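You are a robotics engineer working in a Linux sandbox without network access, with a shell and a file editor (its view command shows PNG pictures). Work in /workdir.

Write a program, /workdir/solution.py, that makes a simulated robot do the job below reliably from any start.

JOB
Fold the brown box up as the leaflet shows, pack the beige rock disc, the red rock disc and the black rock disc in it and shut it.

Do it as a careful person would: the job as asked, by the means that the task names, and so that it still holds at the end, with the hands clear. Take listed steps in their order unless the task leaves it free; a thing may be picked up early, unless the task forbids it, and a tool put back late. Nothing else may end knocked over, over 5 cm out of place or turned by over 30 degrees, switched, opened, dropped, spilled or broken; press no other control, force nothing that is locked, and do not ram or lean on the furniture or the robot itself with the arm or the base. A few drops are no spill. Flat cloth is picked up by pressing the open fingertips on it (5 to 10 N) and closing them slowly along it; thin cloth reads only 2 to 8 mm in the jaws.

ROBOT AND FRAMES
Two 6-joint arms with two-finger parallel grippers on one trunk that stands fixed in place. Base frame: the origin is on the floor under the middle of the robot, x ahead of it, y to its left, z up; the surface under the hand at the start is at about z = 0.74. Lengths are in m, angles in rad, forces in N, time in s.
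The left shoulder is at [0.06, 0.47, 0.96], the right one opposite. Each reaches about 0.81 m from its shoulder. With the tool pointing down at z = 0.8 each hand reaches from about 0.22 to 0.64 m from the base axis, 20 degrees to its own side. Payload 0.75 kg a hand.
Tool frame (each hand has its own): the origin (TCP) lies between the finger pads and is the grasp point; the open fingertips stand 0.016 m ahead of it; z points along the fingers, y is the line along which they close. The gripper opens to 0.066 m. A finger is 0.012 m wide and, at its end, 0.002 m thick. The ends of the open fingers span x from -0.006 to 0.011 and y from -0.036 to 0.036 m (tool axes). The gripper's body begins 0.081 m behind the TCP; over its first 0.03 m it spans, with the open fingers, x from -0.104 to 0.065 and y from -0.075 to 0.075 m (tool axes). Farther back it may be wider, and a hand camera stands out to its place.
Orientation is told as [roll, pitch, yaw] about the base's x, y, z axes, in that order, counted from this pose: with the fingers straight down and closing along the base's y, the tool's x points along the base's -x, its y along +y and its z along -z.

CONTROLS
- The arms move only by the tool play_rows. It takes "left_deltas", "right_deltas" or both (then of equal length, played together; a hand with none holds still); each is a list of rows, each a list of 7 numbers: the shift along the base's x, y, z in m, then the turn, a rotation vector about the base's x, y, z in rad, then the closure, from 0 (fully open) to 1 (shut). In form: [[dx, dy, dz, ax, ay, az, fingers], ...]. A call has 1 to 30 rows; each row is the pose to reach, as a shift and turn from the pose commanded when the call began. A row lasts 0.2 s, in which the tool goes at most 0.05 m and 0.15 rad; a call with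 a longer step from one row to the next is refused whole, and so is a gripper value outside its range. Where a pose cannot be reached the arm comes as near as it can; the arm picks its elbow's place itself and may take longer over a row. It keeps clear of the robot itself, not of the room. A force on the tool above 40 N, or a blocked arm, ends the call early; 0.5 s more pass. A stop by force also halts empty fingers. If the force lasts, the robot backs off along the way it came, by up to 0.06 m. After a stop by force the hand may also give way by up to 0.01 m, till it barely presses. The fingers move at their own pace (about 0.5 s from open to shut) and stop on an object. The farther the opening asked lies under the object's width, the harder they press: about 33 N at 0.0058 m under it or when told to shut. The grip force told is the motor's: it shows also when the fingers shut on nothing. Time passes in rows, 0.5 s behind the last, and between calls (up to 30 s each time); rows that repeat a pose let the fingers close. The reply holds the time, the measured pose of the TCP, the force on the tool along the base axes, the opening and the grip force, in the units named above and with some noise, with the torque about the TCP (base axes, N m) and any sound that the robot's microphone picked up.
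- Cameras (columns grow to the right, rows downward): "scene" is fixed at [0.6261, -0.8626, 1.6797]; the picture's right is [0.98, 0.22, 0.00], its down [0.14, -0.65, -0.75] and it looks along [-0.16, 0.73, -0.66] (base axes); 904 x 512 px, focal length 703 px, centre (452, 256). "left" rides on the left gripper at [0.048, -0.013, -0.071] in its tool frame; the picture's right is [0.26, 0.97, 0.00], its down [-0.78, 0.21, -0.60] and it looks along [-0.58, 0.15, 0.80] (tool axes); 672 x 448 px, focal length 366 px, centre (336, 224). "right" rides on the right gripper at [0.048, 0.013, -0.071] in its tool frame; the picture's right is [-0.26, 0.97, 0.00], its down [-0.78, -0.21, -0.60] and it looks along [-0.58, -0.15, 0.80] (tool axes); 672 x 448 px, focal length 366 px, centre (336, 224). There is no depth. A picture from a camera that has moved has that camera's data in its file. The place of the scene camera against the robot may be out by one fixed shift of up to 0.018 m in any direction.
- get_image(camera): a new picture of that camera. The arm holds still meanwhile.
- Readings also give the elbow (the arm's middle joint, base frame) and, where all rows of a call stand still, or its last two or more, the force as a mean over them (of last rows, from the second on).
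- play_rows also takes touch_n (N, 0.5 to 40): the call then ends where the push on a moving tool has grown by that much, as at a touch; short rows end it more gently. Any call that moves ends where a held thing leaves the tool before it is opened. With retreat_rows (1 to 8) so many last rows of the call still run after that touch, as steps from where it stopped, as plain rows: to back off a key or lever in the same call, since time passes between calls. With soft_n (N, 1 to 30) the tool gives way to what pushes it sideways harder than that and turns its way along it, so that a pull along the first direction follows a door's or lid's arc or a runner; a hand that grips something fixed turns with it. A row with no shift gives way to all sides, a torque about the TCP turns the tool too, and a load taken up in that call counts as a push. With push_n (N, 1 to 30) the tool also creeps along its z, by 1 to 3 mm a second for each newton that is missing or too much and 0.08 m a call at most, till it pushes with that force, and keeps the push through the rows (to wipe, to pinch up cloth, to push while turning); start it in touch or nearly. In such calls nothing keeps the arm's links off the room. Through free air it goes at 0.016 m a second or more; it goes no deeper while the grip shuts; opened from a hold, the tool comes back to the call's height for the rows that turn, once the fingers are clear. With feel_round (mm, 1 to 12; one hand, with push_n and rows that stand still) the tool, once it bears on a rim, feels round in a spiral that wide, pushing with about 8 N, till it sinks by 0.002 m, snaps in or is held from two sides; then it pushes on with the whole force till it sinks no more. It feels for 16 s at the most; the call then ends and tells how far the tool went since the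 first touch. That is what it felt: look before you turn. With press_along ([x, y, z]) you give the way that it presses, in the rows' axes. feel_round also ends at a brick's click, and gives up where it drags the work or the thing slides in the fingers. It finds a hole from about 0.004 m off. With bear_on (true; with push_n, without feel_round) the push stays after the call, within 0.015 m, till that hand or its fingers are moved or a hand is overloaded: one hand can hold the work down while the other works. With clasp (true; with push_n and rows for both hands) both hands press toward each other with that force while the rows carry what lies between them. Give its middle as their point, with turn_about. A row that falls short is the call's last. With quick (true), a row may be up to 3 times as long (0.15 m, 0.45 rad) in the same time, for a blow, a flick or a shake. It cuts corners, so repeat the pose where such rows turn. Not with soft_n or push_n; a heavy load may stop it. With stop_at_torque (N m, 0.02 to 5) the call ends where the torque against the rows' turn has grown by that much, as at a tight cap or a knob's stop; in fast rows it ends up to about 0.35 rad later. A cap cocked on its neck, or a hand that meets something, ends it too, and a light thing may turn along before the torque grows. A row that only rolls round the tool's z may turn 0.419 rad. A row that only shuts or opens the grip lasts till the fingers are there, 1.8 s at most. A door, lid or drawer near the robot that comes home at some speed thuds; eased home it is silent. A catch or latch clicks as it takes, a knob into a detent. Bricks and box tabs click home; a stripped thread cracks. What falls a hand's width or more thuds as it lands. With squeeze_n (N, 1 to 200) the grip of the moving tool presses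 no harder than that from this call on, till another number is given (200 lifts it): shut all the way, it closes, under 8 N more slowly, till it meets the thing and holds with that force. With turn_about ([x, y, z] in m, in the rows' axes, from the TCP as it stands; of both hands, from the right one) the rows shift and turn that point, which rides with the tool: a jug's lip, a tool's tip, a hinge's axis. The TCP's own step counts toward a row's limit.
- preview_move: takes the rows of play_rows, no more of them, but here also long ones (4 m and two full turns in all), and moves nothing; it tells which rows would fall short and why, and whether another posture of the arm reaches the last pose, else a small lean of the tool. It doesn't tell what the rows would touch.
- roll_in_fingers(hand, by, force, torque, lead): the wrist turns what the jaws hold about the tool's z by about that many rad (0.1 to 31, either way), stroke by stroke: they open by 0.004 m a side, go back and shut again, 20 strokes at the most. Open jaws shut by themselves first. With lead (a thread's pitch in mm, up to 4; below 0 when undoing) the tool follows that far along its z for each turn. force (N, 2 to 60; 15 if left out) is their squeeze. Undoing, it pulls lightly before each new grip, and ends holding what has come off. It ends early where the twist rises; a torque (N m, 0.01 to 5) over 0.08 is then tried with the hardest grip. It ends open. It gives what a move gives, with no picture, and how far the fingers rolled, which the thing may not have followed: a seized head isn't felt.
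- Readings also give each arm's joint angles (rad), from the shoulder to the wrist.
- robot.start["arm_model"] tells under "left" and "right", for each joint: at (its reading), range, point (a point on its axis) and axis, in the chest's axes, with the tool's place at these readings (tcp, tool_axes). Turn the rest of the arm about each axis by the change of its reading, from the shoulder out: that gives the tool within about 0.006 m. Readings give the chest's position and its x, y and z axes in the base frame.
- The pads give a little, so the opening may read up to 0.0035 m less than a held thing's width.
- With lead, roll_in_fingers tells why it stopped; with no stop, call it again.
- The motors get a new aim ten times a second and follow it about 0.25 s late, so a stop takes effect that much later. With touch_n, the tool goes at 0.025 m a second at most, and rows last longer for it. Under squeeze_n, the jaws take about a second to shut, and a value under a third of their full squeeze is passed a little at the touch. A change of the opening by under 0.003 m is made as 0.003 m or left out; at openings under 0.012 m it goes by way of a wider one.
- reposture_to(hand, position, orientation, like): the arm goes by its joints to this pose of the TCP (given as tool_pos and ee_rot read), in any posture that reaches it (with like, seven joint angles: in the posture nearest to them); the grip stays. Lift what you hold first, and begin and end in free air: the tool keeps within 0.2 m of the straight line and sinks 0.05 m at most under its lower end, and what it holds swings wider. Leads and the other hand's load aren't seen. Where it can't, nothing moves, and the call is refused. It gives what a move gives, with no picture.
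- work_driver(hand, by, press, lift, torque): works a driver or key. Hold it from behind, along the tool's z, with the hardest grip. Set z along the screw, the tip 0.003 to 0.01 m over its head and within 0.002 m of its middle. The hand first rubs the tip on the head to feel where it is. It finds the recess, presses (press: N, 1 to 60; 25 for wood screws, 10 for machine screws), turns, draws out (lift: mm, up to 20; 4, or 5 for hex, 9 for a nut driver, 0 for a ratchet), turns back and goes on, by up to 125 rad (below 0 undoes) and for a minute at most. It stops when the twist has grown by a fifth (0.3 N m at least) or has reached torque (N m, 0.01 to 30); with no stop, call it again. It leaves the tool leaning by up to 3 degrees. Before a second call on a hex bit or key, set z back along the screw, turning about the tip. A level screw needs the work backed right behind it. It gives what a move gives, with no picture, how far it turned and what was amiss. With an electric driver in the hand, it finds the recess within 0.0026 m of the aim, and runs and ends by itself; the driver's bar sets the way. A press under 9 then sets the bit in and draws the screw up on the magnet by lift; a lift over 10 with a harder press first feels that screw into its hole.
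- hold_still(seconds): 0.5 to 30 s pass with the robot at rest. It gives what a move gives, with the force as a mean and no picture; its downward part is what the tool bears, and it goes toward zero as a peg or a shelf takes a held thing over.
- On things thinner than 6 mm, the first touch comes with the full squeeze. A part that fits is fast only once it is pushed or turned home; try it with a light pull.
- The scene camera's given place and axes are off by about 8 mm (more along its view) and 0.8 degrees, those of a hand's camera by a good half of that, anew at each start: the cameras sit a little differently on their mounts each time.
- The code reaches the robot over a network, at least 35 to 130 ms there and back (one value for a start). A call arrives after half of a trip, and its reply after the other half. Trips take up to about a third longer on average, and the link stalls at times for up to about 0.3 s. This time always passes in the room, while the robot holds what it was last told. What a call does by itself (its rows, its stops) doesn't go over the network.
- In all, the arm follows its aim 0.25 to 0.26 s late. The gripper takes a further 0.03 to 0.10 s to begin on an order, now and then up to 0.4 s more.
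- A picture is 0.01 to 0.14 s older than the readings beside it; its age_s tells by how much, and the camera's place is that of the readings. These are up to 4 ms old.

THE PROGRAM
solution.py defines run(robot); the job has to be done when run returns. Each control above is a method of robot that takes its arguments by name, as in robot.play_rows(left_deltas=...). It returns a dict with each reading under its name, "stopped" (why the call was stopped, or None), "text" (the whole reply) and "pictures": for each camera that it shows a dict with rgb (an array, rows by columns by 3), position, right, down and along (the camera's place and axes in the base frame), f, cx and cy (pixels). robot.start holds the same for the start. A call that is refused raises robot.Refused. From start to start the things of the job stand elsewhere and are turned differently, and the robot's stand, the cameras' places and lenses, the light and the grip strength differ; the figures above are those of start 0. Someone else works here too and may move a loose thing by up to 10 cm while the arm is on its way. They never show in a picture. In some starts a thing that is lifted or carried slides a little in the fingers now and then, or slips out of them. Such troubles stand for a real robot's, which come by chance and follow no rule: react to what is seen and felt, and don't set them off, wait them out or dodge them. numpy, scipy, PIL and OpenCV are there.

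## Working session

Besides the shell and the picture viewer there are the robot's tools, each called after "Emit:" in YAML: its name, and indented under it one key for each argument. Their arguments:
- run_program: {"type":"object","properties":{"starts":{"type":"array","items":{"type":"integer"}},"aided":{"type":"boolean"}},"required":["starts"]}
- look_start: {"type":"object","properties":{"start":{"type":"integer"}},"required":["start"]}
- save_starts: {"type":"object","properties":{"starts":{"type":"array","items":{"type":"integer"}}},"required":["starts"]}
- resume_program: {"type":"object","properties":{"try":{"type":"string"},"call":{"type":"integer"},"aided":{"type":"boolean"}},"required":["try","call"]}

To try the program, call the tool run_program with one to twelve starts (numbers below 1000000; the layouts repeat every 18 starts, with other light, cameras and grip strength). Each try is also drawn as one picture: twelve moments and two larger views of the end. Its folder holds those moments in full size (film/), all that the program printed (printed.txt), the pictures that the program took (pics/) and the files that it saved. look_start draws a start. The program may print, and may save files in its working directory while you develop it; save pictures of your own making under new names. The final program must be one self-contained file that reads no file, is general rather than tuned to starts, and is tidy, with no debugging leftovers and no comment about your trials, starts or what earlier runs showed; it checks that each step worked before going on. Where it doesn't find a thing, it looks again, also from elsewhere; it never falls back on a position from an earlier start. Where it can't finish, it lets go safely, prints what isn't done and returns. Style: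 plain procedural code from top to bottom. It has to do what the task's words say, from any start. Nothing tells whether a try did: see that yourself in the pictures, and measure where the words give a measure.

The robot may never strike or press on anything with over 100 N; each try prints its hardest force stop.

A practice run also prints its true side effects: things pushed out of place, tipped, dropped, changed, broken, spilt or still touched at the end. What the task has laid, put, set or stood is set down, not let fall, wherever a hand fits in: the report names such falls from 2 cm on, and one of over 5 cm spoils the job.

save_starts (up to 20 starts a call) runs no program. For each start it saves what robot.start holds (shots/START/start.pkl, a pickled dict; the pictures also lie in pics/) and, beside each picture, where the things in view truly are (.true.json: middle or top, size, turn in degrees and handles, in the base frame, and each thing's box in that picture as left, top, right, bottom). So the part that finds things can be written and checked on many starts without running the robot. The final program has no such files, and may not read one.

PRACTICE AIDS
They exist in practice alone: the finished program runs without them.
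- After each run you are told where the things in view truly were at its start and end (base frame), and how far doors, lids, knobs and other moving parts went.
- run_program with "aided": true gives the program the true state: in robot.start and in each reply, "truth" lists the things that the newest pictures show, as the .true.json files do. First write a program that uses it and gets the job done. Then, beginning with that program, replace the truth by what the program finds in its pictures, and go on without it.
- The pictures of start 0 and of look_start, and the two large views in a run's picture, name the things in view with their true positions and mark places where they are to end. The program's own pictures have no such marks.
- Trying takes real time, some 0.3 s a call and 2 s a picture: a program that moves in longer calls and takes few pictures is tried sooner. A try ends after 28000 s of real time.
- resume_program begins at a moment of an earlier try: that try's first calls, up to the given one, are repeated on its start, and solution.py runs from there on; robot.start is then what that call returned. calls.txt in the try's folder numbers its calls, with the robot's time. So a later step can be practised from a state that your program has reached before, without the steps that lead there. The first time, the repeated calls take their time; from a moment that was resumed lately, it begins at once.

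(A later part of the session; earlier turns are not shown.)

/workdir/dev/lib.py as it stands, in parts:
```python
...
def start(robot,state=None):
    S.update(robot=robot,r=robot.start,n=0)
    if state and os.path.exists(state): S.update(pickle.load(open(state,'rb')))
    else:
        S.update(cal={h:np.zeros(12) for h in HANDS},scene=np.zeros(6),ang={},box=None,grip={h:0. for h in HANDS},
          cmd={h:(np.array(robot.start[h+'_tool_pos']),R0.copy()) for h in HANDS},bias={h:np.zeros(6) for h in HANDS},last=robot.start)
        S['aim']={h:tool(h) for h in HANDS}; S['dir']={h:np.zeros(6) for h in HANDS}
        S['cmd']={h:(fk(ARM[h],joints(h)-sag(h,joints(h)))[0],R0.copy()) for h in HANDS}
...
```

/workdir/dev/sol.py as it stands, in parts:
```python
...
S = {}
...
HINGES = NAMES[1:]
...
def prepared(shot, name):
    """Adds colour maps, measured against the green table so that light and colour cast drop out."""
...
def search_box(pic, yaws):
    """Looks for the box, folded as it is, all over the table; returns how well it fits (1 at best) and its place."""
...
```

```bash
cd /workdir && cat src/6_fold.py
```

```text
# ---------------------------------------------------------------- holding and shifting the box

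def astride(point, outward, tilt, finger, s, psi):
    """Pose with a fingertip on a point and the jaws closing in the upright plane along outward.

    The hand leans inward by tilt and sideways by psi; s tells which finger is the outer one.
    """
    outward = np.array(outward, float)
    across = outward * cos(tilt) + UP * sin(tilt)
    return at(point, turn(across, np.radians(psi)) @ axes(outward * sin(tilt) - UP * cos(tilt), s * across), s * finger)


def at_side(side, out, y, z, tilt, finger, s, psi):
    """The same across a side wall's hinge, so far outside it."""
    return astride([-SIDE[side] * (96.5 + out), y, z], [-SIDE[side], 0, 0], tilt, finger, s, psi)


def either_way(leans):
    return [(s, psi) for s in (1, -1) for psi in leans]


def swung(pose, y, angle):
    """A pose turned about the line along X that lies on the table at y."""
    Q, point = turn(box_axes()[:, 0], np.radians(angle)), from_box([0, y, 0])
    return point + Q @ (pose[0] - point), Q @ pose[1]


def riding(pose, place):
    """The poses of a hand that takes the box along to another place."""
    n = int(np.linalg.norm((place - S['place']) * [1, 1, 0.15]) / 0.008) + 2
    stops = [S['place'] + (place - S['place']) * k for k in np.linspace(0, 1, n)]
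    return [(from_box(to_box(pose[0]), stop), box_axes(stop) @ box_axes().T @ pose[1]) for stop in stops]


def hold(hand, point, leans, width, force):
    """Holds the card down on the table with both fingertips, leaning by the first (azimuth, tilt) that leaves room."""
    def pose(s, k, up=0):
        return at([*point, CARD + up], axes(lean(*leans[k]), s * heading(leans[k][0] + 90)))

    way = choose(hand, either_way(range(len(leans))), lambda s, k: [pose(s, k), pose(s, k, 50)], lambda s, k: 0.2 * k)
    travel(hand, pose(*way, 12), width, 75)
    trim(hand)
    press(hand, pose(*way), force)


def carry(place):
    """Takes a standing side wall with the left hand and slides the box to a place; the hand keeps hold."""
    def pose(side, s, psi, r=21):
        angle = S['folds'][side]
        return at_side(side, r * cos(angle), 0, HALF + 1 + r * sin(angle), angle - 90, 0, s, psi)

    way = choose('left', [(side, *way) for side in HANDS if S['folds'][side] > 50 for way in either_way(range(-30, 31, 10))],
                 lambda *way: [pose(*way, 60)] + riding(pose(*way), place)[::2],
                 lambda side, s, psi: 0.02 * abs(psi) + (side == 'right'))
    travel('left', pose(*way, 60), 30)
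    move('left', pose(*way))
    if not 0.8 < grip('left', 30) < 9:
        raise Trouble('the side wall is not in the jaws')
    path = riding(pose(*way), place)
    drive({'left': path + path[-1:]})
    S['place'] = place


def drag(place):
    """Slides the flat blank to a place, with the left hand's fingertips pressed on its base. That cannot turn it."""
    def pose(azimuth, tilt, s, up=0):
        return at([0, 30, CARD + up], axes(lean(azimuth, tilt), s * heading(azimuth + 90)))

    way = choose('left', [(azimuth, tilt, s) for azimuth in range(0, 360, 45) for tilt in (0, 20) for s in (1, -1)],
                 lambda *way: [pose(*way, 50)] + riding(pose(*way), place)[::3], lambda azimuth, tilt, s: 0.02 * tilt)
    travel('left', pose(*way, 12), OPEN)
    trim('left')
    press('left', pose(*way), 14)
    path, push = riding(pose(*way), place), 14 * (0.4 * unit(to_box(from_box([0, 0, 0], place))) - UP)
    drive({'left': [row(stop, None, push) for stop in path + path[-1:]] + [row(path[-1], None, 10)] * 2})
    S['place'] = place


def holding(hand):
    return tip(hand)[2] < 20


def settle(work):
    """Brings the box to where the arms can do a piece of work."""
    for _ in range(3):
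        place = work_place(work)
        if np.allclose(place, S['place']):
            return
        park('right')
        if has_handle():
            carry(place)
            lift('left', 70, 30)
        else:
            drag(place)
            lift('left', 70)
        look()


def pin_corner():
    """Sees to it that the right hand holds the flat blank where the left can raise its left side."""
    if not holding('right') or spare('first side', S['place'])[0] < 0:
        settle('first side')
    if not holding('right'):
        hold('right', (100, -75), [(140, 30), (120, 30), (100, 35), (140, 20), (120, 20), (105, 45)], 44, 14)


def pin_blank():
    """Sees to it that the right hand holds the blank where the left can work on it."""
    if not holding('right') or spare('ears', S['place'])[0] < 0:
        settle('ears')
    if not holding('right'):
        park('left')
        hold('right', (15, -125), [(115, 48)], 50, 12)


# ---------------------------------------------------------------- side walls and ears

SIDE_HEIGHT = 43.3
BITE_PUSH = {'left': (18, 18, 16), 'right': (19, 24, 24)}     # at the left, the joints' friction adds to the force stop's reading


def side_edge(angle):
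    """The outer corner of a side wall's edge: how far outside its hinge, and how high over the base."""
    return np.array([SIDE_HEIGHT * cos(angle) + HALF * sin(angle), SIDE_HEIGHT * sin(angle) - HALF * cos(angle) - HALF])


def biting(side, tilt, width, s, psi, up=0):
    """Pose with the inner fingertip on the base, so placed that the open jaws span the side wall's edge."""
    inside = min(61 - side_edge(S['folds'][side])[0], 47)
    return at_side(side, -inside - 1, 0, CARD + 3 * abs(sin(psi)) + up, tilt, -width / 2 - 1 - (tilt > 0), s, psi)


def bite_stroke(start, inside):
    """Wall angle, lean and opening along a bite. The edge clings to the outer pad; a steep wall is then pushed over."""
    stroke, height = [], max(side_edge(start)[1], 0)
    for angle in np.arange(start, 140, 0.5):
        edge = side_edge(angle) + [inside, 0]
        tilt = np.degrees(np.arctan2(edge[1], edge[0]) - np.arcsin(min(1, height / np.linalg.norm(edge))))
        if start > 36:
            tilt = np.clip(tilt, 37 * (angle - start) / (105 - start), 37)
        if tilt > 37:
            break
        width = edge @ [cos(tilt), sin(tilt)] if angle < 90 + tilt else (
            (inside * sin(angle) + HALF * cos(angle) + HALF) / sin(angle - tilt))
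        stroke.append((angle, tilt, width))
    keys = stroke[:1]
    for key in stroke[1:-1]:
        if key[1] - keys[-1][1] > min(2.6, 0.8 + 0.4 * len(keys)) or keys[-1][2] - key[2] > 1.5:
            keys.append(key)
    return keys + stroke[-1:]


def bite_side(side):
    """With one fingertip standing on the base, the other pad takes the wall's edge and rocks it further up.

    At a flat wall both fingertips rub as the jaws close, so they close harder then, and the arm pushes inward as well.
    """
    start = S['folds'][side]
    flat, steep, reach = start < 6, start > 36, side_edge(start)[0]
    first, load, span = -3 if flat else 1, 16 if flat else 19, min(61, 47 + reach)

    def rocked(tilt, width, jaws, force, inward=0):
        return row(biting(side, tilt, min(width, OPEN), s, psi), min(jaws, OPEN), np.array([SIDE[side] * inward, 0, -force]),
                   -s * width / 2)

    s, psi = choose('left', either_way(range(-25, 26, 5)), lambda *way: [biting(side, t, 60, *way) for t in (-3, 12, 24, 37)],
                    lambda s, psi: 0.03 * abs(psi))
    travel('left', biting(side, first, OPEN, s, psi, 10 + side_edge(start)[1]), OPEN, 70)
    trim('left')
    press('left', biting(side, first, OPEN, s, psi), load, -s * OPEN / 2)
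    jaws = span - (15 if flat else 8)
    drive({'left': [rocked(first, span, jaws, load)] * 6}, 13 if flat else 5)
    stroke = bite_stroke(start, span - reach + np.clip(opening('left') - span + (1.5 if flat else 0.7), -5, 4))
    keys = [(tilt, width, min(jaws, width - 4) if flat else width - (1.5 if steep else 6),
             np.interp(tilt, [0, 20, 37], BITE_PUSH[side]), flat * np.interp(tilt, [8, 20], [4, 0])) for _, tilt, width in stroke]
    drive({'left': [rocked(*key) for key in keys[:1] + keys + keys[-1:] * 2]}, 11 if steep else None)
    rest, slack = 0.58 * (stroke[-1][0] - 12), np.clip(opening('left') - stroke[-1][2], -6, 3) + 2
    back = [(tilt, width + slack) for angle, tilt, width in stroke[::-1] if angle > rest - 4][::2]
    drive({'left': [rocked(*keys[-1][:3], 7)] * 2 + [rocked(tilt, width, width, 7) for tilt, width in back]
           + [rocked(back[-1][0], width, width, 4) for width in back[-1][1] + np.array([4, 8, 12])]})
    lift('left', 60)
    look({side: rest})


def stand_side(side, pin):
    for _ in range(10):
        if S['folds'][side] > 58:
            return
        pin()
        bite_side(side)
    raise Trouble(f'the {side} side does not come up')


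def crease_side(side, force):
    """The outer finger takes the standing wall over to the inside and presses it down there for a while."""
    def pose(angle, s, psi, out=0, up=0):
        r = np.interp(angle, [75, 136], [28, 34])
        return at_side(side, r * cos(angle) + HALF * sin(angle) + out, 0,
                       HALF + r * sin(angle) - HALF * cos(angle) + 3 * abs(sin(psi)) + up, 0, OPEN / 2, s, psi)

    start = min(S['folds'][side], 88)
    s, psi = choose('left', either_way(range(-25, 26, 5)),
                    lambda *way: [pose(start, *way, 14, 30), pose(start, *way, 14), pose(151, *way)], lambda s, psi: 0.03 * abs(psi))
    travel('left', pose(start, s, psi, 14, 10), OPEN)
    trim('left')
    drive({'left': [pose(start, s, psi, out) for out in (13, 7)] + [pose(a, s, psi) for a, in blend([[start], [136]], 5.5)]
           + [row(pose(136 + 15 * k, s, psi), None, force * k, s * OPEN / 2) for k in (0.25, 0.5, 0.75, 1, 1)]})
    wait(10)
    drive({'left': [pose(a, s, psi) for a in np.linspace(151, 100, 7)] + [pose(100, s, psi, 12, up) for up in (5, 25, 50)]})
    look({side: 90, side + ' front ear': -20, side + ' back ear': -20})


def roll_ear(side, end):
    """Takes an ear by its faces and rolls it in as far as the finger between it and the wall allows."""
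    name, sx, sy = f'{side} {end} ear', -SIDE[side], 1 if end == 'back' else -1
    start, wall = S['folds'][name], S['folds'][side]

    def pose(angle, s, slant, up=0):
        R, t = folded({side: np.interp(angle, [0, 40], [wall, 87]), name: angle})[name]
        Q = folded({side: 88, name: angle})[name][0]
        return at(R @ [sx * 120.5, sy * 89.3, 0] + t + UP * up, axes(Q @ [-sx * cos(slant), sy * sin(slant), 0], s * Q[:, 2]))

    way = choose('left', either_way((-10, 0, 10, 20)),
                 lambda *way: [pose(start, *way, 40)] + [pose(a, *way) for a in np.linspace(start, 158, 7)],
                 lambda s, slant: 0.017 * abs(slant))
    travel('left', pose(start, *way, 35), 36)
    trim('left')
    move('left', pose(start, *way))
    if 0.8 < grip('left', 16) < 9:
        drive({'left': [pose(a, *way) for a, in blend([[start], [158], [158]], 8)]})
        wait(2)
        drive({'left': [pose(a, *way) for a, in blend([[158], [84]], 8)]})
        start = 82
    lift('left', 60, 24)
    look({name: start})


def tuck_ear(side, end, goal):
    """With one finger outside the wall, the other draws the rolled ear on, nearly flat against the wall."""
    name, sy = f'{side} {end} ear', 1 if end == 'back' else -1

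    def jaws(y, inner, outer, s, psi, z=19):
        return row(at_side(side, inner, sy * (58.3 + y), z, 0, (inner - outer) / 2, s, psi), outer - inner)

    keys = [(16 + 48 * cos(S['folds'][name] - 6) / sin(S['folds'][name] - 6), -35, 15), (2, -35, 14), (-10, -35, 11),
            (-20, -31, 5), (-30, -23, 2), (-35, 42 * sin(goal) / cos(goal) - HALF, HALF)]
    back = [(-35, -18, 2), (-35, -26, 3), (-35, -34, 4), (-36, -42, 5), (-38, -49, 6), (-40, -55, 8)]
    way = choose('left', either_way(range(-15, 16, 5)),
                 lambda *way: [jaws(*keys[k], *way, z) for k in (0, 1, -1) for z in (19, 60)], lambda s, psi: 0.03 * abs(psi))
    travel('left', jaws(*keys[0], *way, 55)[:2], 50, 70)
    trim('left')
    drive({'left': [jaws(*keys[0], *way, z) for z in (42, 30)] + [jaws(*key, *way) for key in blend(keys + keys[-1:] * 5, 7)]
           + [jaws(*key, *way) for key in back] + [jaws(*back[-1], *way, z) for z in (19, 30, 45, 60, 80)]})
    look({name: 88})


def fold_sides():
    look({side: S['folds'][side] for side in HANDS})
    stand_side('left', pin_corner)
    park('right')
    stand_side('right', pin_blank)
    for side in HANDS:
        for force in (15, 19, 23):
            if S['folds'][side] < 87:
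                pin_blank()
                crease_side(side, force)
        if S['folds'][side] < 84:
            raise Trouble(f'the {side} side does not stay up')


def fold_ears():
    for end in ('back', 'front'):
        for side in HANDS:
            name, goal = f'{side} {end} ear', 168 if end == 'back' else 164
            for _ in range(5):
                if S['folds'][name] < 84:
                    pin_blank()
                if S['folds'][name] < 60:
                    roll_ear(side, end)
                elif S['folds'][name] < 84:
                    tuck_ear(side, end, goal)
                    goal = min(goal + 3, 172)
            if S['folds'][name] < 80:
                raise Trouble(f'the {name} does not stay in')
    lift('right')


# ---------------------------------------------------------------- the front wall

def front_jaws(y, z, tilt, width, force=0, x=22):
    """Row for the right hand across the front wall, told by its lower, outer fingertip."""
    return row(astride([x, y, z], [0, 1, 0], tilt, -width / 2, 1, 27), width, force)


def front_stroke(keys, squeeze=None):
    drive({'right': [front_jaws(*key) for key in blend([(*key, 0)[:5] for key in keys + keys[-1:]], [4, 4, 2.5, 6, 6])]}, squeeze)


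def raise_front():
    """The left hand tips the box up for one finger of the right to get under its front, which that then lifts."""
    carry(work_place('front'))
    look(free=False)
    grasp = S['aim']['left']
    tipping = [shifted(swung(grasp, 252, -5 * k), UP * 0.004 * k) for k in (0, 0.25, 0.5, 0.75, 1)]
    drive({'left': tipping + tipping[-1:]})
    travel('right', front_jaws(-180, 16, 50, 60)[:2], 60)
    trim('right')
    front_stroke([(-180, 16, 50, 60), (-165, 12, 50, 60), (-145, 9, 50, 60)], 20)
    drive({'left': tipping[::-1] + tipping[:1]})
    lift('left', 70, 30)
    look()
    hold_floor()
    front_stroke([(-146, 7, 50, 60), (-143, 14, 50, 56), (-135, 28, 50, 45), (-125, 41, 48, 35), (-113, 53, 45, 26),
                  (-99, 63, 42, 26), (-84, 70, 40, 26), (-70, 73, 38, 26), (-90, 66, 42, 26), (-112, 52, 45, 26),
                  (-135, 36, 45, 26), (-150, 25, 45, 26), (-172, 38, 45, 26), (-190, 30, 45, 26)])
    look({'front': 30, 'top': 0, 'inner': 0}, False)
    if S['folds']['front'] < 20:
        raise Trouble('the front did not come up')


def hold_floor():
    hold('left', (-10, 24), [(-80, 25)], 34, 14)


def roll_front():
    """From under the raised front, one finger rolls the inner wall over it, while the other stands the front up."""
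    front_stroke([(-190, 30, 45, 26), (-170, 20, 45, 0), (-140, 18, 47, 0), (-127, 30, 47, 0), (-130, 33.5, 46, 20),
                  (-143, 21, 45, 55), (-133, 23, 45, 62), (-117, 26, 45, 64), (-100, 26, 45, 64), (-86, 23, 45, 64),
                  (-75, 20, 43, 62), (-66.5, 12, 44, 59), (-62.8, 11, 38, 53), (-62.8, 11, 25, 45), (-62.8, 11, 14.5, 36),
                  (-62.8, 11, 6.5, 26)], 12)
    wait(5)
    front_stroke([(-62.8, 11, 6.5, 26), (-67, 12, 2, 38, 3)], 200)


def click_front():
    """Presses the inner wall against the front, and draws it down until its tabs click into their slots."""
    front_stroke([(-67, 12, 2, 38, 3), (-67, 4, 0, 38, 10), (-62.5, 4, 0, 29, 6), (-62.5, 4, 0, 14, 4), (-62.5, 4, 0, 8, 4)])
    wait(1)
    if not 6 < opening('right') < 13:
        raise Trouble('the inner wall did not come down')
    for _ in range(4):
        front_stroke([(-62.5, 4, 0, 8), (-64.5, 5, 0, 15), (-64.5, 18, 0, 15, -3), (-62, 14, 0, 8), (-62, 9, 0, 8, 12)], 12)
        if S['clicks'] >= 2:
            front_stroke([(-62, 9, 0, 8), (-75, 9, 0, 33), (-75, 9, 0, 33), (-75, 60, 0, 33)], 200)
            return
    raise Trouble('the tabs did not click')


def fold_front():
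    if S['clicks'] < 2:
        if S['folds']['front'] < 20:
            raise_front()
        else:
            settle('front')
            hold_floor()
            travel('right', front_jaws(*((-190, 30, 45, 26) if S['folds']['inner'] < 85 else (-80, 62, 2, 56)))[:2], 56)
            trim('right')
        if S['folds']['inner'] < 85:
            roll_front()
        else:
            front_stroke([(-80, 62, 2, 56), (-80, 14, 2, 56), (-67, 12, 2, 38, 3)])
        click_front()
        park('left')
    S['folds'].update(dict.fromkeys(['left', 'right', 'left front ear', 'right front ear', 'front', 'top', 'inner'], 90))
    S['loose'] = []
    look(free=False)
    travel('right', front_jaws(-57, 58, 0, 0)[:2], 0, 60)
    trim('right')
    press('right', front_jaws(-57, 46, 0, 0)[:2], 15)
    lift('right', 20)


# ---------------------------------------------------------------- back wall, lid wings and flap

def on_wing(side, s, slant, back, lid, wing, up=0):
    name, sx = side + ' wing', -SIDE[side]
    z = np.array([-sx * sin(slant), -cos(slant), 0])
    return on_panel(name, {'back': back, 'lid': lid, name: wing}, np.array([sx * 109, 183, 0]) - z * up, z, [0, 0, s])


def roll_wing(side, s, slant, back, lid, start, goal):
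    """Rolls a wing that is in the left hand's jaws, and lets it go."""
    rest = 0.55 * (goal - 11)
    drive({'left': [on_wing(side, s, slant, back, lid, a) for a, in blend([[start], [goal], [goal]], 7)]})
    wait(3)
    drive({'left': [on_wing(side, s, slant, back, lid, a) for a, in blend([[goal], [rest], [rest]], 8)]})
    drive({'left': [row(on_wing(side, s, slant, back, lid, rest, up), 24) for up in (0, 0, 0, 10, 25, 45, 70, 90)]})
    look({side + ' wing': rest, 'back': back - 2, 'lid': lid - 8})


def take_front():
    travel('right', front_jaws(-72, 58, 0, 28)[:2], 28, 60)
    trim('right')
    move('right', front_jaws(-72, 12, 0, 28)[:2])
    if not 6 < grip('right', 25) < 12:
        raise Trouble('the front wall is not in the jaws')


def raise_lid():
    """Tips the box forward to get at the left wing, and by it folds the back wall and the lid; then rolls the wing."""
    bends = [(45, 0), (91, 0), (40, 65), (45, 30)]
    s, = choose('left', [(1,), (-1,)], lambda s: [swung(on_wing('left', s, 25, 0, 0, 0, up), -62.8, 45) for up in (45, 0)]
                + [on_wing('left', s, 25, *key) for key in blend([(*b, 0) for b in bends] + [(45, 30, 135), (45, 30, 65)], 10)])
    grasp, flat = tool('right'), on_wing('left', s, 25, 0, 0, 0)
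    drive({'right': [swung(grasp, -62.8, a) for a, in blend([[0], [45], [45]], 4)]})
    travel('left', swung(on_wing('left', s, 25, 0, 0, 0, 45), -62.8, 45), 46, 250)
    trim('left')
    move('left', swung(flat, -62.8, 45))
    caught = 0.8 < grip('left', 25) < 9
    tilts = [a for a, in blend([[45], [0], [0]], 3)]
    lowering = {'right': [swung(grasp, -62.8, a) for a in tilts] + [row(grasp, None, force) for force in (5, 10)]}
    if not caught:
        drive({'left': [row(swung(on_wing('left', s, 25, 0, 0, 0, up), -62.8, 45), 46) for up in (0, 0, 0, 20, 45)]})
        drive(lowering)
        raise Trouble('the left wing is not in the jaws')
    drive({**lowering, 'left': [swung(on_wing('left', s, 25, 45 - a, 0, 0), -62.8, a) for a in tilts]})
    for a, b, seconds in zip(bends, bends[1:], (4, 3, 0.5)):
        drive({'left': [on_wing('left', s, 25, *key, 0) for key in blend([a, b, b], 5)]})
        wait(seconds)
    roll_wing('left', s, 25, *bends[-1], 0, 135)


def take_wing(side):
    slant, goal = (25, 135) if side == 'left' else (10, 120)
    folds = S['folds']['back'], S['folds']['lid']
    start = S['folds'][side + ' wing']
    s, = choose('left', [(1,), (-1,)], lambda s: [on_wing(side, s, slant, *folds, *key)
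                                                  for key in blend([(start, 50), (start, 0), (goal, 0), (65, 0), (65, 90)], 15)])
    travel('left', on_wing(side, s, slant, *folds, start, 45), 40, 185)
    trim('left')
    move('left', on_wing(side, s, slant, *folds, start))
    if not 0.8 < grip('left', 25) < 9:
        raise Trouble(f'the {side} wing is not in the jaws')
    roll_wing(side, s, slant, *folds, start, goal)


def tuck_wing(side, goal):
    """With one finger behind the lid, the other draws the rolled wing on, nearly flat against the lid."""
    name, sx = side + ' wing', -SIDE[side]

    def jaws(x, inner, outer, s, psi, up=0):
        return row(on_panel('lid', S['folds'], [sx * (92.6 + x), 182 + up, (inner + outer) / 2],
                            [sx * sin(psi), -cos(psi), 0], [0, 0, s]), inner - outer)

    keys = [(20 + 34 * cos(S['folds'][name] - 5), 22, -14), (4, 25, -11), (-6, 25, -6), (-15, 22, -3), (-23, 15, -HALF),
            (-26, HALF - 31 * sin(goal) / cos(goal), -HALF)]
    back = [(-25, 12, -2), (-26, 20, -3), (-28, 30, -5), (-30, 42, -10)]
    way = choose('left', either_way(range(-10, 11, 5)),
                 lambda *way: [jaws(*key, *way, up) for key in (keys[0], keys[-1], back[-1]) for up in (0, 85)],
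                 lambda s, psi: 0.03 * abs(psi))
    travel('left', jaws(*keys[0], *way, 40)[:2], 36, 185)
    trim('left')
    drive({'left': [jaws(*keys[0], *way, up) for up in (25, 10)] + [jaws(*key, *way) for key in blend(keys + keys[-1:] * 8, 5)]
           + [jaws(*key, *way) for key in back] + [jaws(*back[-1], *way, up) for up in (0, 15, 35, 60, 85)]})
    look({name: 90})


def fold_wing(side):
    name, goal = side + ' wing', 168
    for _ in range(5):
        if S['folds'][name] < 45:
            take_wing(side)
        elif S['folds'][name] < 84:
            tuck_wing(side, goal)
            goal = 171
    if S['folds'][name] < 82:
        raise Trouble(f'the {name} does not stay in')


def roll_flap(goal):
    """Rolls the flap only so far that it will still spring against the front wall, which keeps the lid shut."""
    start = S['folds']['back'], S['folds']['lid'], S['folds']['flap']

    def pose(s, back, lid, flap, r=18):
        return on_panel('flap', {'back': back, 'lid': lid, 'flap': flap}, [-10, 218 + r, 0], [sin(15), -cos(15), 0], [0, 0, s])

    end = 24, 20, 0.55 * (goal - 14)
    keys = blend([start, (8, 3, 60), (8, 3, goal), (8, 3, goal), end, end], 5.5)
    s, = choose('left', [(1,), (-1,)], lambda s: [pose(s, *start, 63)] + [pose(s, *key) for key in keys] + [pose(s, *end, 68)])
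    travel('left', pose(s, *start, 63), 40, 200)
    trim('left')
    move('left', pose(s, *start))
    if not 0.8 < grip('left', 25) < 9:
        raise Trouble('the flap is not in the jaws')
    drive({'left': [pose(s, *key) for key in keys] + [row(pose(s, *end, r), 26) for r in (18, 18, 18, 28, 43, 68)]})
    look({'back': 18, 'lid': 22, 'flap': end[2]})


def fold_back():
    if S['folds']['left wing'] < 84:
        settle('front')
        take_front()
        if S['folds']['back'] + S['folds']['lid'] < 25:
            raise_lid()
        else:
            drive({'right': [row(S['aim']['right'], None, force) for force in (5, 10)]})
        fold_wing('left')
        lift('right', 70, 30)
        look()


def fold_lid():
    settle('lid')
    park('left')
    hold('right', (30, 4), [(112, 31)], 64, 20)
    fold_wing('right')
    for goal in (130, 135, 140):
        if S['folds']['flap'] < 52:
            roll_flap(goal)
    if S['folds']['flap'] < 52:
        raise Trouble('the flap does not stay bent')
    lift('right')
    park('left')
```

```bash
cd /workdir && cat src/7_pack.py; cat dev/tail.py; cat dev/build.py; cat last.sh
```

```text
# ---------------------------------------------------------------- packing and shutting

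SEATS = np.array([(-48, 22), (48, 22), (0, 12), (-55, -12), (55, -12), (0, -15)])


def on_disc(foot, azimuth, tilt, s, up=0):
    """Pose in which the jaws take a disc low down by its rim, or so many mm above that."""
    R = axes(lean(azimuth, tilt), s * heading(azimuth + 90))
    return foot + (UP * (3 + 4 * sin(tilt) + up) + heading(azimuth) * 6 * sin(tilt) / cos(tilt)) * 1e-3 - R @ TIP, R


def in_box(foot):
    return (abs(to_box(foot)[:2]) < [96, 61]).all()


def find_disc(colour):
    """Looks for a disc with the scene camera, then from above the box and the table."""
    foot = spot_disc(picture('scene'), colour)
    for point in (from_box([0, 0, 0]), [0.5, -0.1, TABLE], [0.35, -0.1, TABLE], [0.55, 0.1, TABLE]):
        if foot is None:
            overlook('right', np.array(point), 0.3)
            foot = spot_disc(picture('right'), colour)
    if foot is None:
        raise Trouble(f'the {colour} disc is not to be seen')
    return foot


def pack_disc(colour, foot):
    """Takes a disc from where it lies and sets it down in the box; returns where, or None if that came to nothing."""
    def taking(tilt, s, azimuth, up=0):
        outward = foot - JOINT_POINTS[1] * [1, -1, 1]
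        return on_disc(foot, np.degrees(np.arctan2(outward[1], outward[0])), tilt, s, up)

    def laying(tilt, s, azimuth, up=0):
        return on_disc(from_box([*seat, CARD]), np.degrees(S['place'][2]) + azimuth, tilt, s, up)

    seat = max(SEATS, key=lambda seat: min([np.linalg.norm(seat - other) for other in S['packed'].values()] + [48]))
    way = choose('right', [(tilt, s, azimuth) for tilt in range(15, 51, 5) for s in (1, -1) for azimuth in (90, 100, 110)],
                 lambda *way: [taking(*way), taking(*way, 70), laying(*way, 70), laying(*way)],
                 lambda tilt, s, azimuth: 0.02 * tilt + 0.005 * abs(azimuth - 90))
    travel('right', taking(*way, 45), 64, 85)
    seen = spot_disc(picture('right'), colour)
    if seen is None or np.linalg.norm(seen - foot) > 0.025:
        park('right')
        return None
    foot = seen
    move('right', taking(*way, 25))
    move('right', taking(*way), 10)
    if 36 < grip('right', 28) < 45:
        drive({'right': route('right', laying(*way, 55), 80)})
        learn('right', 0.5 * joint_error('right'))
    if 36 < opening('right') < 45:
        look(free=False)
        move('right', laying(*way, 55))
        move('right', laying(*way, -1), 7)
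    held = 36 < opening('right') < 45
    lift('right', 75, min(opening('right') + 9, OPEN))
    if held:
        return seat
    park('right')


def pack():
    for colour in ('beige', 'red', 'black'):
        for _ in range(4):
            if colour in S['packed']:
                break
            foot = find_disc(colour)
            seat = to_box(foot)[:2] if in_box(foot) else pack_disc(colour, foot)
            if seat is not None:
                S['packed'][colour] = seat
        if colour not in S['packed']:
            raise Trouble(f'the {colour} disc cannot be packed')
    scene = picture('scene')
    for colour in list(S['packed']):
        foot = spot_disc(scene, colour)
        if foot is not None and not in_box(foot):
            del S['packed'][colour]
            raise Trouble(f'the {colour} disc lies outside the box')


def on_lid(s, back, lid, tilt, short, off=0):
    """Pose with the fingertips on the outside of the lid, so many mm short of its front edge."""
    R, t = folded({'back': back, 'lid': lid})['lid']
    point = R @ [-15, 218 - short, -HALF - off] + t + np.array([0, cos(tilt), sin(tilt)]) * np.clip((180 - back - lid) / 5, 0, 4)
    return at(point, axes(lean(90, tilt), [s, 0, 0]))


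def reach_lid(keys):
    """Brings the left hand behind the lid and takes that along the keys; returns which way round the hand is."""
    s, = choose('left', [(1,), (-1,)], lambda s: [on_lid(s, *key) for key in keys[::2]],
                lambda s: 0.5 * (box_axes()[:, 1] @ on_lid(s, *keys[-1])[1][:, 0] > 0))
    travel('left', shifted(on_lid(s, *keys[0]), box_axes() @ [0, 0.04, 0.02]), 50, 150)
    move('left', on_lid(s, *keys[0]))
    drive({'left': [on_lid(s, *key) for key in keys]})
    return s


def tuck_flap(back, lid):
    """The left hand draws the lid over; the right holds the box, then turns the flap in so that it passes the rim."""
    def at_rim(s, y, z, tilt=20):
        return at([40, y, z], axes(lean(90, tilt), [s, 0, 0]))

    r, = choose('right', [(1,), (-1,)], lambda s: [at_rim(s, -55, z, 35) for z in (47, 77)],
                lambda s: 0.5 * (at_rim(s, -55, 47, 35)[1][2, 0] > 0))
    travel('right', at_rim(r, -55, 59, 35), 50, 80)
    trim('right')
    press('right', at_rim(r, -55, 47, 35), 10)
    bent = min(lid + 12, 56)
    s = reach_lid(blend([(back, lid, -40, 30, 12), (min(back + 15, 80), bent, -40, 30, 3), (80, bent - 2, -30, 27, 0),
                         (90, bent, -22, 22, 0), (90, max(bent, 43), -22, 20, 0), (90, 56, -25, 22, 0), (90, 56, -25, 22, 0)], 3))
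    drive({'right': [S['aim']['right']] * 2 + [at_rim(r, *key) for key in ((-60, 53, 34), (-72, 57, 33), (-84, 60, 30))]})
    drive({'left': [row(on_lid(s, 90, *key), None, 1) for key in blend([(56, -25, 22), (61, -35, 24), (61, -35, 24)], 2)],
           'right': [at_rim(r, -84, 60, tilt) for tilt in (28, 26, 24, 22, 20)]})
    learn('right', 0.5 * joint_error('right'))
    way_in = blend([(-84, 60), (-66, 57), (-52, 53), (-52, 53)], 3)
    for high, deep in ((61, -52), (57, -49), (53, -46)):
        drive({'right': [row(at_rim(r, *key), None, np.array([0, 4, 0])) for key in way_in + [(deep, 53)] * 4],
               'left': [row(on_lid(s, 90, high, -35, 24), None, 1)]})
        drive({'left': [row(on_lid(s, 90, a, -35, 26), None, np.array([0, -1.5, -3])) for a, in blend([[high], [77], [77]], 2)]})
        if tool('left')[0][2] < S['aim']['left'][0][2] + 0.007:
            break
        way_in = [(deep, 53)] * 3
    else:
        raise Trouble('the flap does not pass the rim')
    drive({'right': [at_rim(r, *key) for key in ((-57, 54), (-65, 56), (-80, 62), (-100, 85))]})
    return s


def shut():
    settle('lid')
    park('left')
    back, lid = S['folds']['back'], S['folds']['lid']
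    s = tuck_flap(back, lid) if back + lid < 150 else reach_lid(blend([(back, lid, -35, 26, 12), (90, 77, -35, 26, 0)], 3))
    drive({'left': [row(on_lid(s, 90, a, -35, 26), None, 5) for a in (79, 81, 83, 85, 87, 90, 90, 90)]})
    lift('left')
    for hand in HANDS:
        park(hand)
    wait(5)
    S['folds'].update(LID_STAGES[-1])
    look(others=LID_STAGES)
    park('left')
    if S['folds']['back'] + S['folds']['lid'] < 171:
        raise Trouble('the lid did not stay shut')


# ---------------------------------------------------------------- the job

def survey():
    """Finds the flat blank, and uses it as a pattern to calibrate the arms and cameras."""
    fit, S['place'] = search_box(picture('scene'), range(-180, 180, 3))
    if fit < 0.5:
        raise Trouble('the blank is not to be seen')
    overlook('left', from_box([0, 40, 0]), 0.4)
    S['place'] = search_box(picture('left'), np.degrees(S['place'][2]) + np.arange(-12, 13, 2))[1]
    pics, chance = [], np.random.default_rng(S['tries'])
    for hand in HANDS:
        views = 0
        for _ in range(2000):
            pose = vantage(hand, from_box([0, chance.uniform(0, 100), 0]), chance.uniform(0.2, 0.32),
                           chance.uniform(-1.2, 1.2) + 0.55 - 0.35 * SIDE[hand], chance.uniform(-0.6, 0.6), chance.uniform(-0.4, 0.7))
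            ends = pose[0] - np.outer([0, 0.15], pose[1][:, 2])
            if pose[0][2] < TABLE + 0.08 or ends[:, 0].min() < 0.27 or to_box(ends)[:, 1].max() > 150:
                continue
            if min(min(room(hand, p) for p in between(S['aim'][hand], pose, 0.03)), room(hand, pose)) < 1:
                continue
            move(hand, pose, 35)
            learn(hand, 0.35 * joint_error(hand))
            pics.append(picture(hand))
            views += 1
            if views == 7:
                break
        park(hand)
    pics.append(picture('scene'))
    calibrate(pics)
    for hand in HANDS:
        S['aim'][hand] = forward(hand, inverse(hand, S['aim'][hand])[0] + S['calibration'][hand][:6])[:2]
        S['bent'][hand] = inverse(hand, S['aim'][hand])[0]
    map_table(pics[-1])


def succeeds(title, action, *arguments):
    try:
        action(*arguments)
        return True
    except (Trouble, S['robot'].Refused) as trouble:
        print(f'Trouble while {title}: {trouble}')
        return False


def let_go(hand):
    take_stock(hand)
    gripping = S['reading'][hand + '_finger_force'] > 2
    drive({hand: [row(S['aim'][hand], min(opening(hand) + 16 * gripping, OPEN))] * 3}, 200)


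def back_out(hand, ahead):
    take_stock(hand)
    pose = S['aim'][hand]
    if pose[0][2] < TABLE + 0.2:
        move(hand, shifted(pose, [ahead, 0, ahead] - 0.06 * pose[1][:, 2]))
    park(hand)


def withdraw():
    """Lets go of everything and takes both hands up and away."""
    wait(0.5)
    for hand in HANDS:
        succeeds('letting go', let_go, hand)
    for hand in HANDS:
        for ahead in (0, 0.02, 0.04):
            if succeeds('backing out', back_out, hand, ahead):
                break


def begin(robot):
    S.clear()
    S.update(robot=robot, reading=robot.start, clicks=0, tries=0, green={}, folds=dict.fromkeys(HINGES, 0.), adrift=set(),
             place=np.array([0.35, 0.1, 0]), top=np.zeros(MAP_SIZE, np.uint8), things=np.zeros(MAP_SIZE, np.uint8), packed={},
             calibration={'left': np.zeros(12), 'right': np.zeros(12), 'scene': np.zeros(6)}, aim={}, bent={}, command={},
             width=dict.fromkeys(HANDS, OPEN), bias=dict.fromkeys(HANDS, np.zeros(6)), sense=dict.fromkeys(HANDS, np.zeros(6)))
    lose_commands()
    for hand in HANDS:
        take_stock(hand)
    for hand in HANDS:
        park(hand)


# The steps, each with the hinges that it may move and the states in which it may leave them if it is broken off.
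SIDE_HINGES = [name for name in HINGES if name in HANDS or 'ear' in name]
LID_HINGES = ['back', 'lid', 'flap', 'left wing', 'right wing']
FRONT_STAGES = [{'front': a, 'top': b, 'inner': c} for a, b, c in ((30, 0, 0), (52, 35, 65), (89, 70, 107))]
BACK_STAGES = [{'back': a, 'lid': b} for a, b in ((20, 0), (45, 0), (43, 25))]
LID_STAGES = [{'back': a, 'lid': b, 'flap': c} for a, b, c in ((45, 30, 62), (55, 50, 62), (85, 68, 62), (88, 91, 87))]
STEPS = (('finding the blank', survey, [], []),
         ('folding the sides', fold_sides, SIDE_HINGES, []),
         ('folding the ears', fold_ears, SIDE_HINGES, []),
         ('folding the front wall', fold_front, SIDE_HINGES + ['front'], FRONT_STAGES),
         ('folding the back wall', fold_back, LID_HINGES, BACK_STAGES),
         ('folding the wings and the flap', fold_lid, LID_HINGES, []),
         ('packing the discs', pack, LID_HINGES, []),
         ('shutting the box', shut, LID_HINGES, LID_STAGES))


def take_up(step, loose, stages):
    S['loose'] = loose
    if loose:
        look(free=S['tries'] > 0, others=stages if S['tries'] else [])
    step()


def run(robot):
    begin(robot)
    for index, (title, *step) in enumerate(STEPS):
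        for S['tries'] in range(4):
            if succeeds(title, take_up, *step):
                break
            withdraw()
        else:
            print('Not done: ' + ', '.join(undone[0] for undone in STEPS[index:]))
            return
    print('The box is folded, packed and shut.')
# ================= development tail =================
import pickle, copy, time, traceback, os
np.set_printoptions(precision=1, suppress=True, linewidth=230)
D = dict(n=0, looks=[], states={}, truth={}, shots=[], use_truth=False, resume=None, job=None, stop_after=None, first=0, depth=0, keep=True)
TRUE_NAMES = {'left side': 'left', 'right side': 'right', 'front wall': 'front', 'wall top': 'top', 'inner wall': 'inner',
              'back wall': 'back', 'lid flap': 'flap', 'left lid wing': 'left wing', 'right lid wing': 'right wing'}
_call, _look, _run = call, look, run


def call(name, **arguments):
    D['n'] += 1
    try:
        reply = _call(name, **arguments)
    except S['robot'].Refused:
        D['n'] -= 1
        raise
    if name == 'get_image':
        for t in reply.get('truth') or []:
            D['truth'][t['name'] if t['name'] != 'rock disc' else 'disc %d' % len(D['truth'])] = t
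        c = arguments['camera']; shot = reply['pictures'][c]
        D['shots'].append(dict({k: v for k, v in shot.items() if k != 'rgb'}, name=c, joints=None if c == 'scene' else joints(c),
                               png=cv2.imencode('.png', shot['rgb'])[1]))
    else:
        extra = [l for l in reply['text'].split('\n') if not l.startswith(('t:', 'left_', 'right_', 'chest', 'left joints', 'right joints', 'stops so far', 'stopped in'))]
        if reply['stopped'] or extra:
            print('      >>', D['n'], name, reply['stopped'], extra)
    return reply


def true_state():
    T = D['truth']
    folds = {TRUE_NAMES.get(k[10:], k[10:]): t['now'] for k, t in T.items() if 'now' in t and k.startswith('brown box ')}
    pairs = [(p, T[n].get('pivot', T[n]['centre'])[:2]) for n, p in (('brown box', (0, 0)), ('brown box right side', (.0965, 0)), ('brown box left side', (-.0965, 0)),
             ('brown box front wall', (0, -.0615)), ('brown box back wall', (0, .0615))) if n in T]
    if len(pairs) < 3:
        return None, folds
    A, B = (np.array(v) for v in zip(*pairs)); a, b = A - A.mean(0), B - B.mean(0)
    y = np.arctan2((a[:, 0] * b[:, 1] - a[:, 1] * b[:, 0]).sum(), (a * b).sum())
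    return np.r_[B.mean(0) - turn(UP, y)[:2, :2] @ A.mean(0), y], folds


def snapshot():
    return copy.deepcopy({k: ({a: b for a, b in v.items() if a not in ('pictures', 'truth')} if k == 'reading' else v) for k, v in S.items() if k != 'robot'})


def look(expected={}, *a, **k):
    before = snapshot(); D['truth'], D['shots'] = {}, []; t = time.process_time(); trouble = None
    try:
        _look(expected, *a, **k)
    except Trouble as e:
        trouble = e
    for c in ('scene', 'left') if D['use_truth'] else ():
        if not any(s['name'] == c for s in D['shots']):
            picture(c)
    place, folds = true_state()
    if D['keep']:
        D['looks'].append(dict(n=D['n'], by=sys_name(), state=before, expected=dict(expected), shots=D['shots'], place=place, folds=folds,
                               discs=[t['centre'] for k, t in D['truth'].items() if k.startswith('disc ') and 'tray' not in k]))
    old = D.setdefault('folds', {}); shown = {n: '%.0f' % v + ('(%+.0f)' % (S['folds'][n] - v) if abs(S['folds'][n] - v) > 2.5 else '') for n, v in folds.items()
                                              if abs(v - old.get(n, 0)) > 1.5 or (abs(S['folds'][n] - v) > 8 and not D['use_truth'])}
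    old.update({n: folds[n] for n in shown})
    k3 = np.array([1e3, 1e3, 57.3])
    print('    %d look' % D['n'], 'moved', (S['place'] if place is None or not D['use_truth'] else place) * k3 - before['place'] * k3,
          *(() if place is None or D['use_truth'] else ('err', (S['place'] - place) * k3)),
          ', '.join(n + ' ' + v for n, v in shown.items()) if folds else {n: round(S['folds'][n]) for n in expected}, 'cpu %.1f' % (time.process_time() - t), *[f for f in [D.pop('fits', [1])] if min(f) < 0.9])
    if D['use_truth']:
        S['folds'].update(folds)
        S['place'] = S['place'] if place is None else place
    elif trouble:
        raise trouble


def sys_name():
    return traceback.extract_stack()[-3].name


def traced(f):
    def g(*a, **k):
        if f.__name__ not in ('drive',):
            D['states'][D['n']] = D['states'].get(D['n']) or snapshot()
        print('%d t=%.0f %s%s' % (D['n'], S['reading'].get('t', 0), f.__name__, tuple(np.round(x * [1, 1, 57.3 if f.__name__ in ('carry', 'drag') else 1], 3).tolist() if isinstance(x, np.ndarray) else x for x in a if not callable(x))), flush=True)
        return f(*a, **k)
    return g


for _n in D.get('traced', 'overlook drag hold carry bite_side crease_side roll_ear tuck_ear raise_front roll_front click_front take_front raise_lid take_wing tuck_wing roll_flap pack_disc withdraw'.split()):
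    globals()[_n] = traced(globals()[_n])
STEPS = tuple((t, traced(f), *x) for t, f, *x in STEPS)


def note(hand, tag=''):
    w = opening(hand)
    print('      .', D['n'], tag, hand, tip(hand, w / 2), tip(hand, -w / 2), 'w %.1f' % w, 'F', np.array(S['reading'][hand + '_ft_force']) @ box_axes(),
          'err', (tool(hand)[0] - S['aim'][hand][0]) @ box_axes() * 1e3)


_grip, _press, _begin, _calibrate = grip, press, begin, calibrate


def grip(hand, force):
    w = _grip(hand, force); print('      grip %s %.1f' % (hand, w), (tool(hand)[0] - S['aim'][hand][0]) @ box_axes() * 1e3); return w


def calibrate(pics):
    D['looks'].append(dict(n=D['n'], by='calibrate', state=snapshot(), shots=D['shots']))
    _calibrate(pics); place, _ = true_state()
    print('calibrated', {h: np.degrees(S['calibration'][h][:6]) for h in HANDS}, S['place'] * [1e3, 1e3, 57.3], '' if place is None else (S['place'] - place) * [1e3, 1e3, 57.3])


_spot, _measure = spot_disc, measure


def spot_disc(pic, colour):
    foot = _spot(pic, colour); T = [np.array(t['centre']) for k, t in D['truth'].items() if k.startswith('disc ') and 'tray' not in k and 'leaflet' not in k]
    print('      spot', colour, pic['name'], None if foot is None else (foot * 1e3, to_box(foot), min(((foot - t)[:2] * 1e3 for t in T[::-1]), key=np.linalg.norm, default=None)))
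    return foot


def measure(*a):
    out = _measure(*a); D.setdefault('fits', []).append(round(float(out[0]), 2)); return out


def begin(robot):
    if not D['resume']:
        return _begin(robot)
    folder, D['n'] = D['resume']
    S.update(pickle.load(open('/workdir/runs/%s/states.pkl' % folder, 'rb'))[D['n']], robot=robot)


def run(robot):
    global STEPS
    STEPS = STEPS[D['first']:D['stop_after']]
    try:
        if D['job']:
            begin(robot); D['job']()
        else:
            _run(robot)
    except Trouble as e:
        print('TROUBLE', e)
    except Exception:
        traceback.print_exc(file=__import__('sys').stdout)
    D['states'][D['n']] = snapshot()
    print('END calls', D['n'], 't', S['reading'].get('t'))
    pickle.dump(D['states'], open('states.pkl', 'wb')); pickle.dump(D['looks'], open('looks.pkl', 'wb'))
import glob,sys
src=''.join(open(f).read() for f in sorted(glob.glob('/workdir/src/[0-9]_*.py')))
open('/workdir/dev/sol.py','w').write(src)
if len(sys.argv)>1:
    tail='' if sys.argv[1]=='final' else '\n\n'+open('/workdir/dev/tail.py').read()+'\n'+'\n'.join(sys.argv[2:])+'\n'
    open('/workdir/solution.py','w').write(src.rstrip('\n')+'\n'+tail)
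#!/bin/sh
cat $(ls -d /workdir/runs/* | tail -1)/printed.txt
```

```bash
cd /workdir && ls shots | tr '\n' ' '; echo; ls runs/105_start32 runs/105_start32/pics; cat runs/105_start32/printed.txt | head -30; ls dev | tr '\n' ' '
```

```text
0 1 10 11 12 13 14 15 16 17 2 3 4 5 6 7 8 9 
runs/105_start32:
calls.txt
film
film.png
looks.pkl
pics
printed.txt
solution.py
states.pkl

runs/105_start32/pics:
000_left.json
000_left.png
000_right.json
000_right.png
000_scene.json
000_scene.png
008_scene.json
008_scene.png
012_scene.json
012_scene.png
016_scene.json
016_scene.png
020_scene.json
020_scene.png
6 t=8 survey()
Trouble while finding the blank: the blank is not to be seen
7 t=8 withdraw()
10 t=13 survey()
Trouble while finding the blank: the blank is not to be seen
11 t=13 withdraw()
14 t=17 survey()
Trouble while finding the blank: the blank is not to be seen
15 t=17 withdraw()
18 t=22 survey()
Trouble while finding the blank: the blank is not to be seen
19 t=22 withdraw()
Not done: finding the blank, folding the sides, folding the ears, folding the front wall, folding the back wall, folding the wings and the flap, packing the discs, shutting the box
END calls 22 t 26.1
__pycache__ a.log b.log boxm.py build.py dry.py dry2.py dry3.py fields.pkl kin.py lay.pkl lib.py lk.py maps.pkl ops.py planes.pkl pnp.pkl rect.py regions.pkl regions2.pkl sheet.py sol.py sol_frozen.py st.py t1.py t2.py t20.py t21.py t3.py t30.py t31.py t32.py t4.py t40.py t41.py t5.py t50.py t51.py t52.py t53.py t6.py t60.py t61.py t7.py t70.py t71.py t72.py t73.py t74.py t75.log t75.py t76.py t77.py t78.py t79.py t8.py t80.py t81.py t82.py t83.py t84.py t85.py t86.py t87.py t9.py tail.py x1.py x1a.py x2.py x2a.py x3.py x3a.py 
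```

```bash
cd /workdir && cat dev/t80.py; cat > dev/t90.py <<'EOF'
import sys, json, pickle
sys.path.insert(0,'/workdir/dev')
from sol import *
import sol
np.set_printoptions(precision=2, suppress=True, linewidth=200)
def init():
    S.clear()
    S.update(green={}, folds=dict.fromkeys(HINGES, 0.), place=np.array([0.35, 0.1, 0]), calibration={'left': np.zeros(12), 'right': np.zeros(12), 'scene': np.zeros(6)})
def load(path):
    j=json.load(open(path+'.json')); rgb=cv2.imread(path+'.png')[...,::-1].copy()
    return j,rgb
if __name__=='__main__':
    for k in range(18):
        init()
        st=pickle.load(open(f'/workdir/shots/{k}/start.pkl','rb'))
        pic=prepared(dict(st['pictures']['scene'],joints=None),'scene')
        fit,place=search_box(pic,range(-180,180,3))
        print(k, round(fit,2), place*[1e3,1e3,57.3])
    j,rgb=load('/workdir/runs/105_start32/pics/008_scene'); print(j)
EOF
python3 dev/t90.py
```

```text
from lk import *
k3=np.array([1e3,1e3,57.3])
for run in sys.argv[1].split(','):
  Ls=load(run); ns=[int(a) for a in sys.argv[2:]]; tiles=[]
  for L in Ls:
    if L['by']=='calibrate' or L['place'] is None or (ns and L['n'] not in ns): continue
    restore(L); pics=pics_of(L); t=time.process_time(); q,S['place'],S['folds'],S['doubt']=measure(pics,S['place'],S['folds'],L['expected']); t=time.process_time()-t
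    print(L['n'],L['by'],'q %.2f'%q,'cpu %.1f'%t,(S['place']-L['place'])*k3,
       '; '.join('%s%s %.0f%+.1f(%.1f)'%('*'*(n in L['expected']),n,v,S['folds'][n]-v,S['doubt'][n]) for n,v in L['folds'].items() if n in L['expected'] or abs(S['folds'][n]-v)>2.5))
    if ns:
        for pic in pics:
            k=2; im=overlay(pic,S['place'],S['folds'],k=k); tiles.append(crop(pic,im,S['place'],k))
  if ns: sheet([tiles[i:i+2] for i in range(0,len(tiles),2)],'v.png')
0 0.79 [308. 184. -45.]
1 0.78 [340.   108.   -69.01]
2 0.86 [308. 188. -48.]
3 0.77 [356. 100. -39.]
4 0.79 [324. 100. -33.]
5 0.9 [324. 112. -54.]
6 0.86 [380. 228. -45.]
7 0.9 [348. 116. -45.]
8 0.86 [304. 148. -45.]
9 0.7 [280. 120. -36.]
10 0.84 [328. 124. -54.]
11 0.94 [352.  68. -51.]
12 0.68 [288. 116. -54.]
13 0.76 [368. 100. -27.]
14 0.81 [296.  68. -63.]
15 0.83 [308. 200. -45.]
16 0.8 [344. 136. -54.]
17 0.86 [328. 100. -54.]
{'position': [0.7835, -1.2185, 1.8976], 'right': [0.9551, 0.2964, 0.0], 'down': [0.1848, -0.5955, -0.7818], 'along': [-0.2317, 0.7467, -0.6235], 'f': 703.4, 'cx': 452.0, 'cy': 256.0, 'age_s': 0.027}
```

View /workdir/runs/105_start32/pics/008_scene.png

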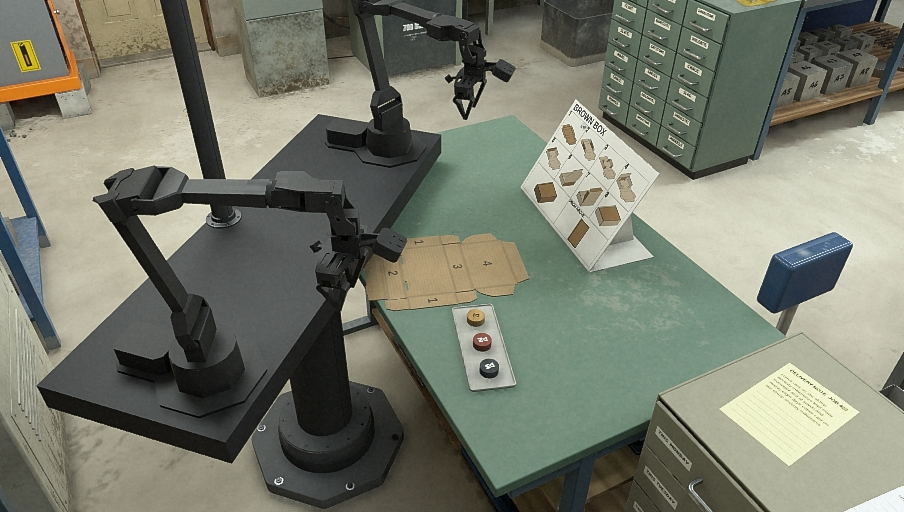

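```bash
cd /workdir && cat > dev/t91.py <<'EOF'
from t90 import *
for name in sys.argv[1:]:
    init()
    j,rgb=load(name)
    pic=prepared(dict(j,rgb=rgb,joints=None),'scene')
    print(S['green'], search_box(pic,range(-180,180,3)))
    m=np.dstack([pic['card']*255, pic['table']*255, 0*pic['card']]).astype('u1')
    cv2.imwrite('v.png', np.vstack([rgb,m])[...,::-1])
    for nm,(x,y) in dict(card=(470,280),table=(600,350),table2=(460,200),floor=(500,80),cab=(660,100)).items():
        print(nm,rgb[y,x],[round(float(pic[k][y-3:y+3,x-3:x+3].mean()),3) for k in ('red','warm','bright')])
EOF
cd dev && python3 t91.py /workdir/runs/105_start32/pics/008_scene; mv v.png ../v.png
```

```text
{'scene': [np.float32(-0.03818219), np.float32(0.022483207), np.float32(95.50459)]} (np.float32(0.40880415), array([ 0.3 ,  0.09, -1.1 ]))
card [163 143 111] [0.153, 0.23, 1.581]
table [119 146 127] [-0.16, 0.113, 1.416]
table2 [121 146 127] [-0.148, 0.115, 1.408]
floor [167 166 152] [0.047, 0.091, 1.142]
cab [ 95 109  94] [-0.096, 0.129, 1.055]
```

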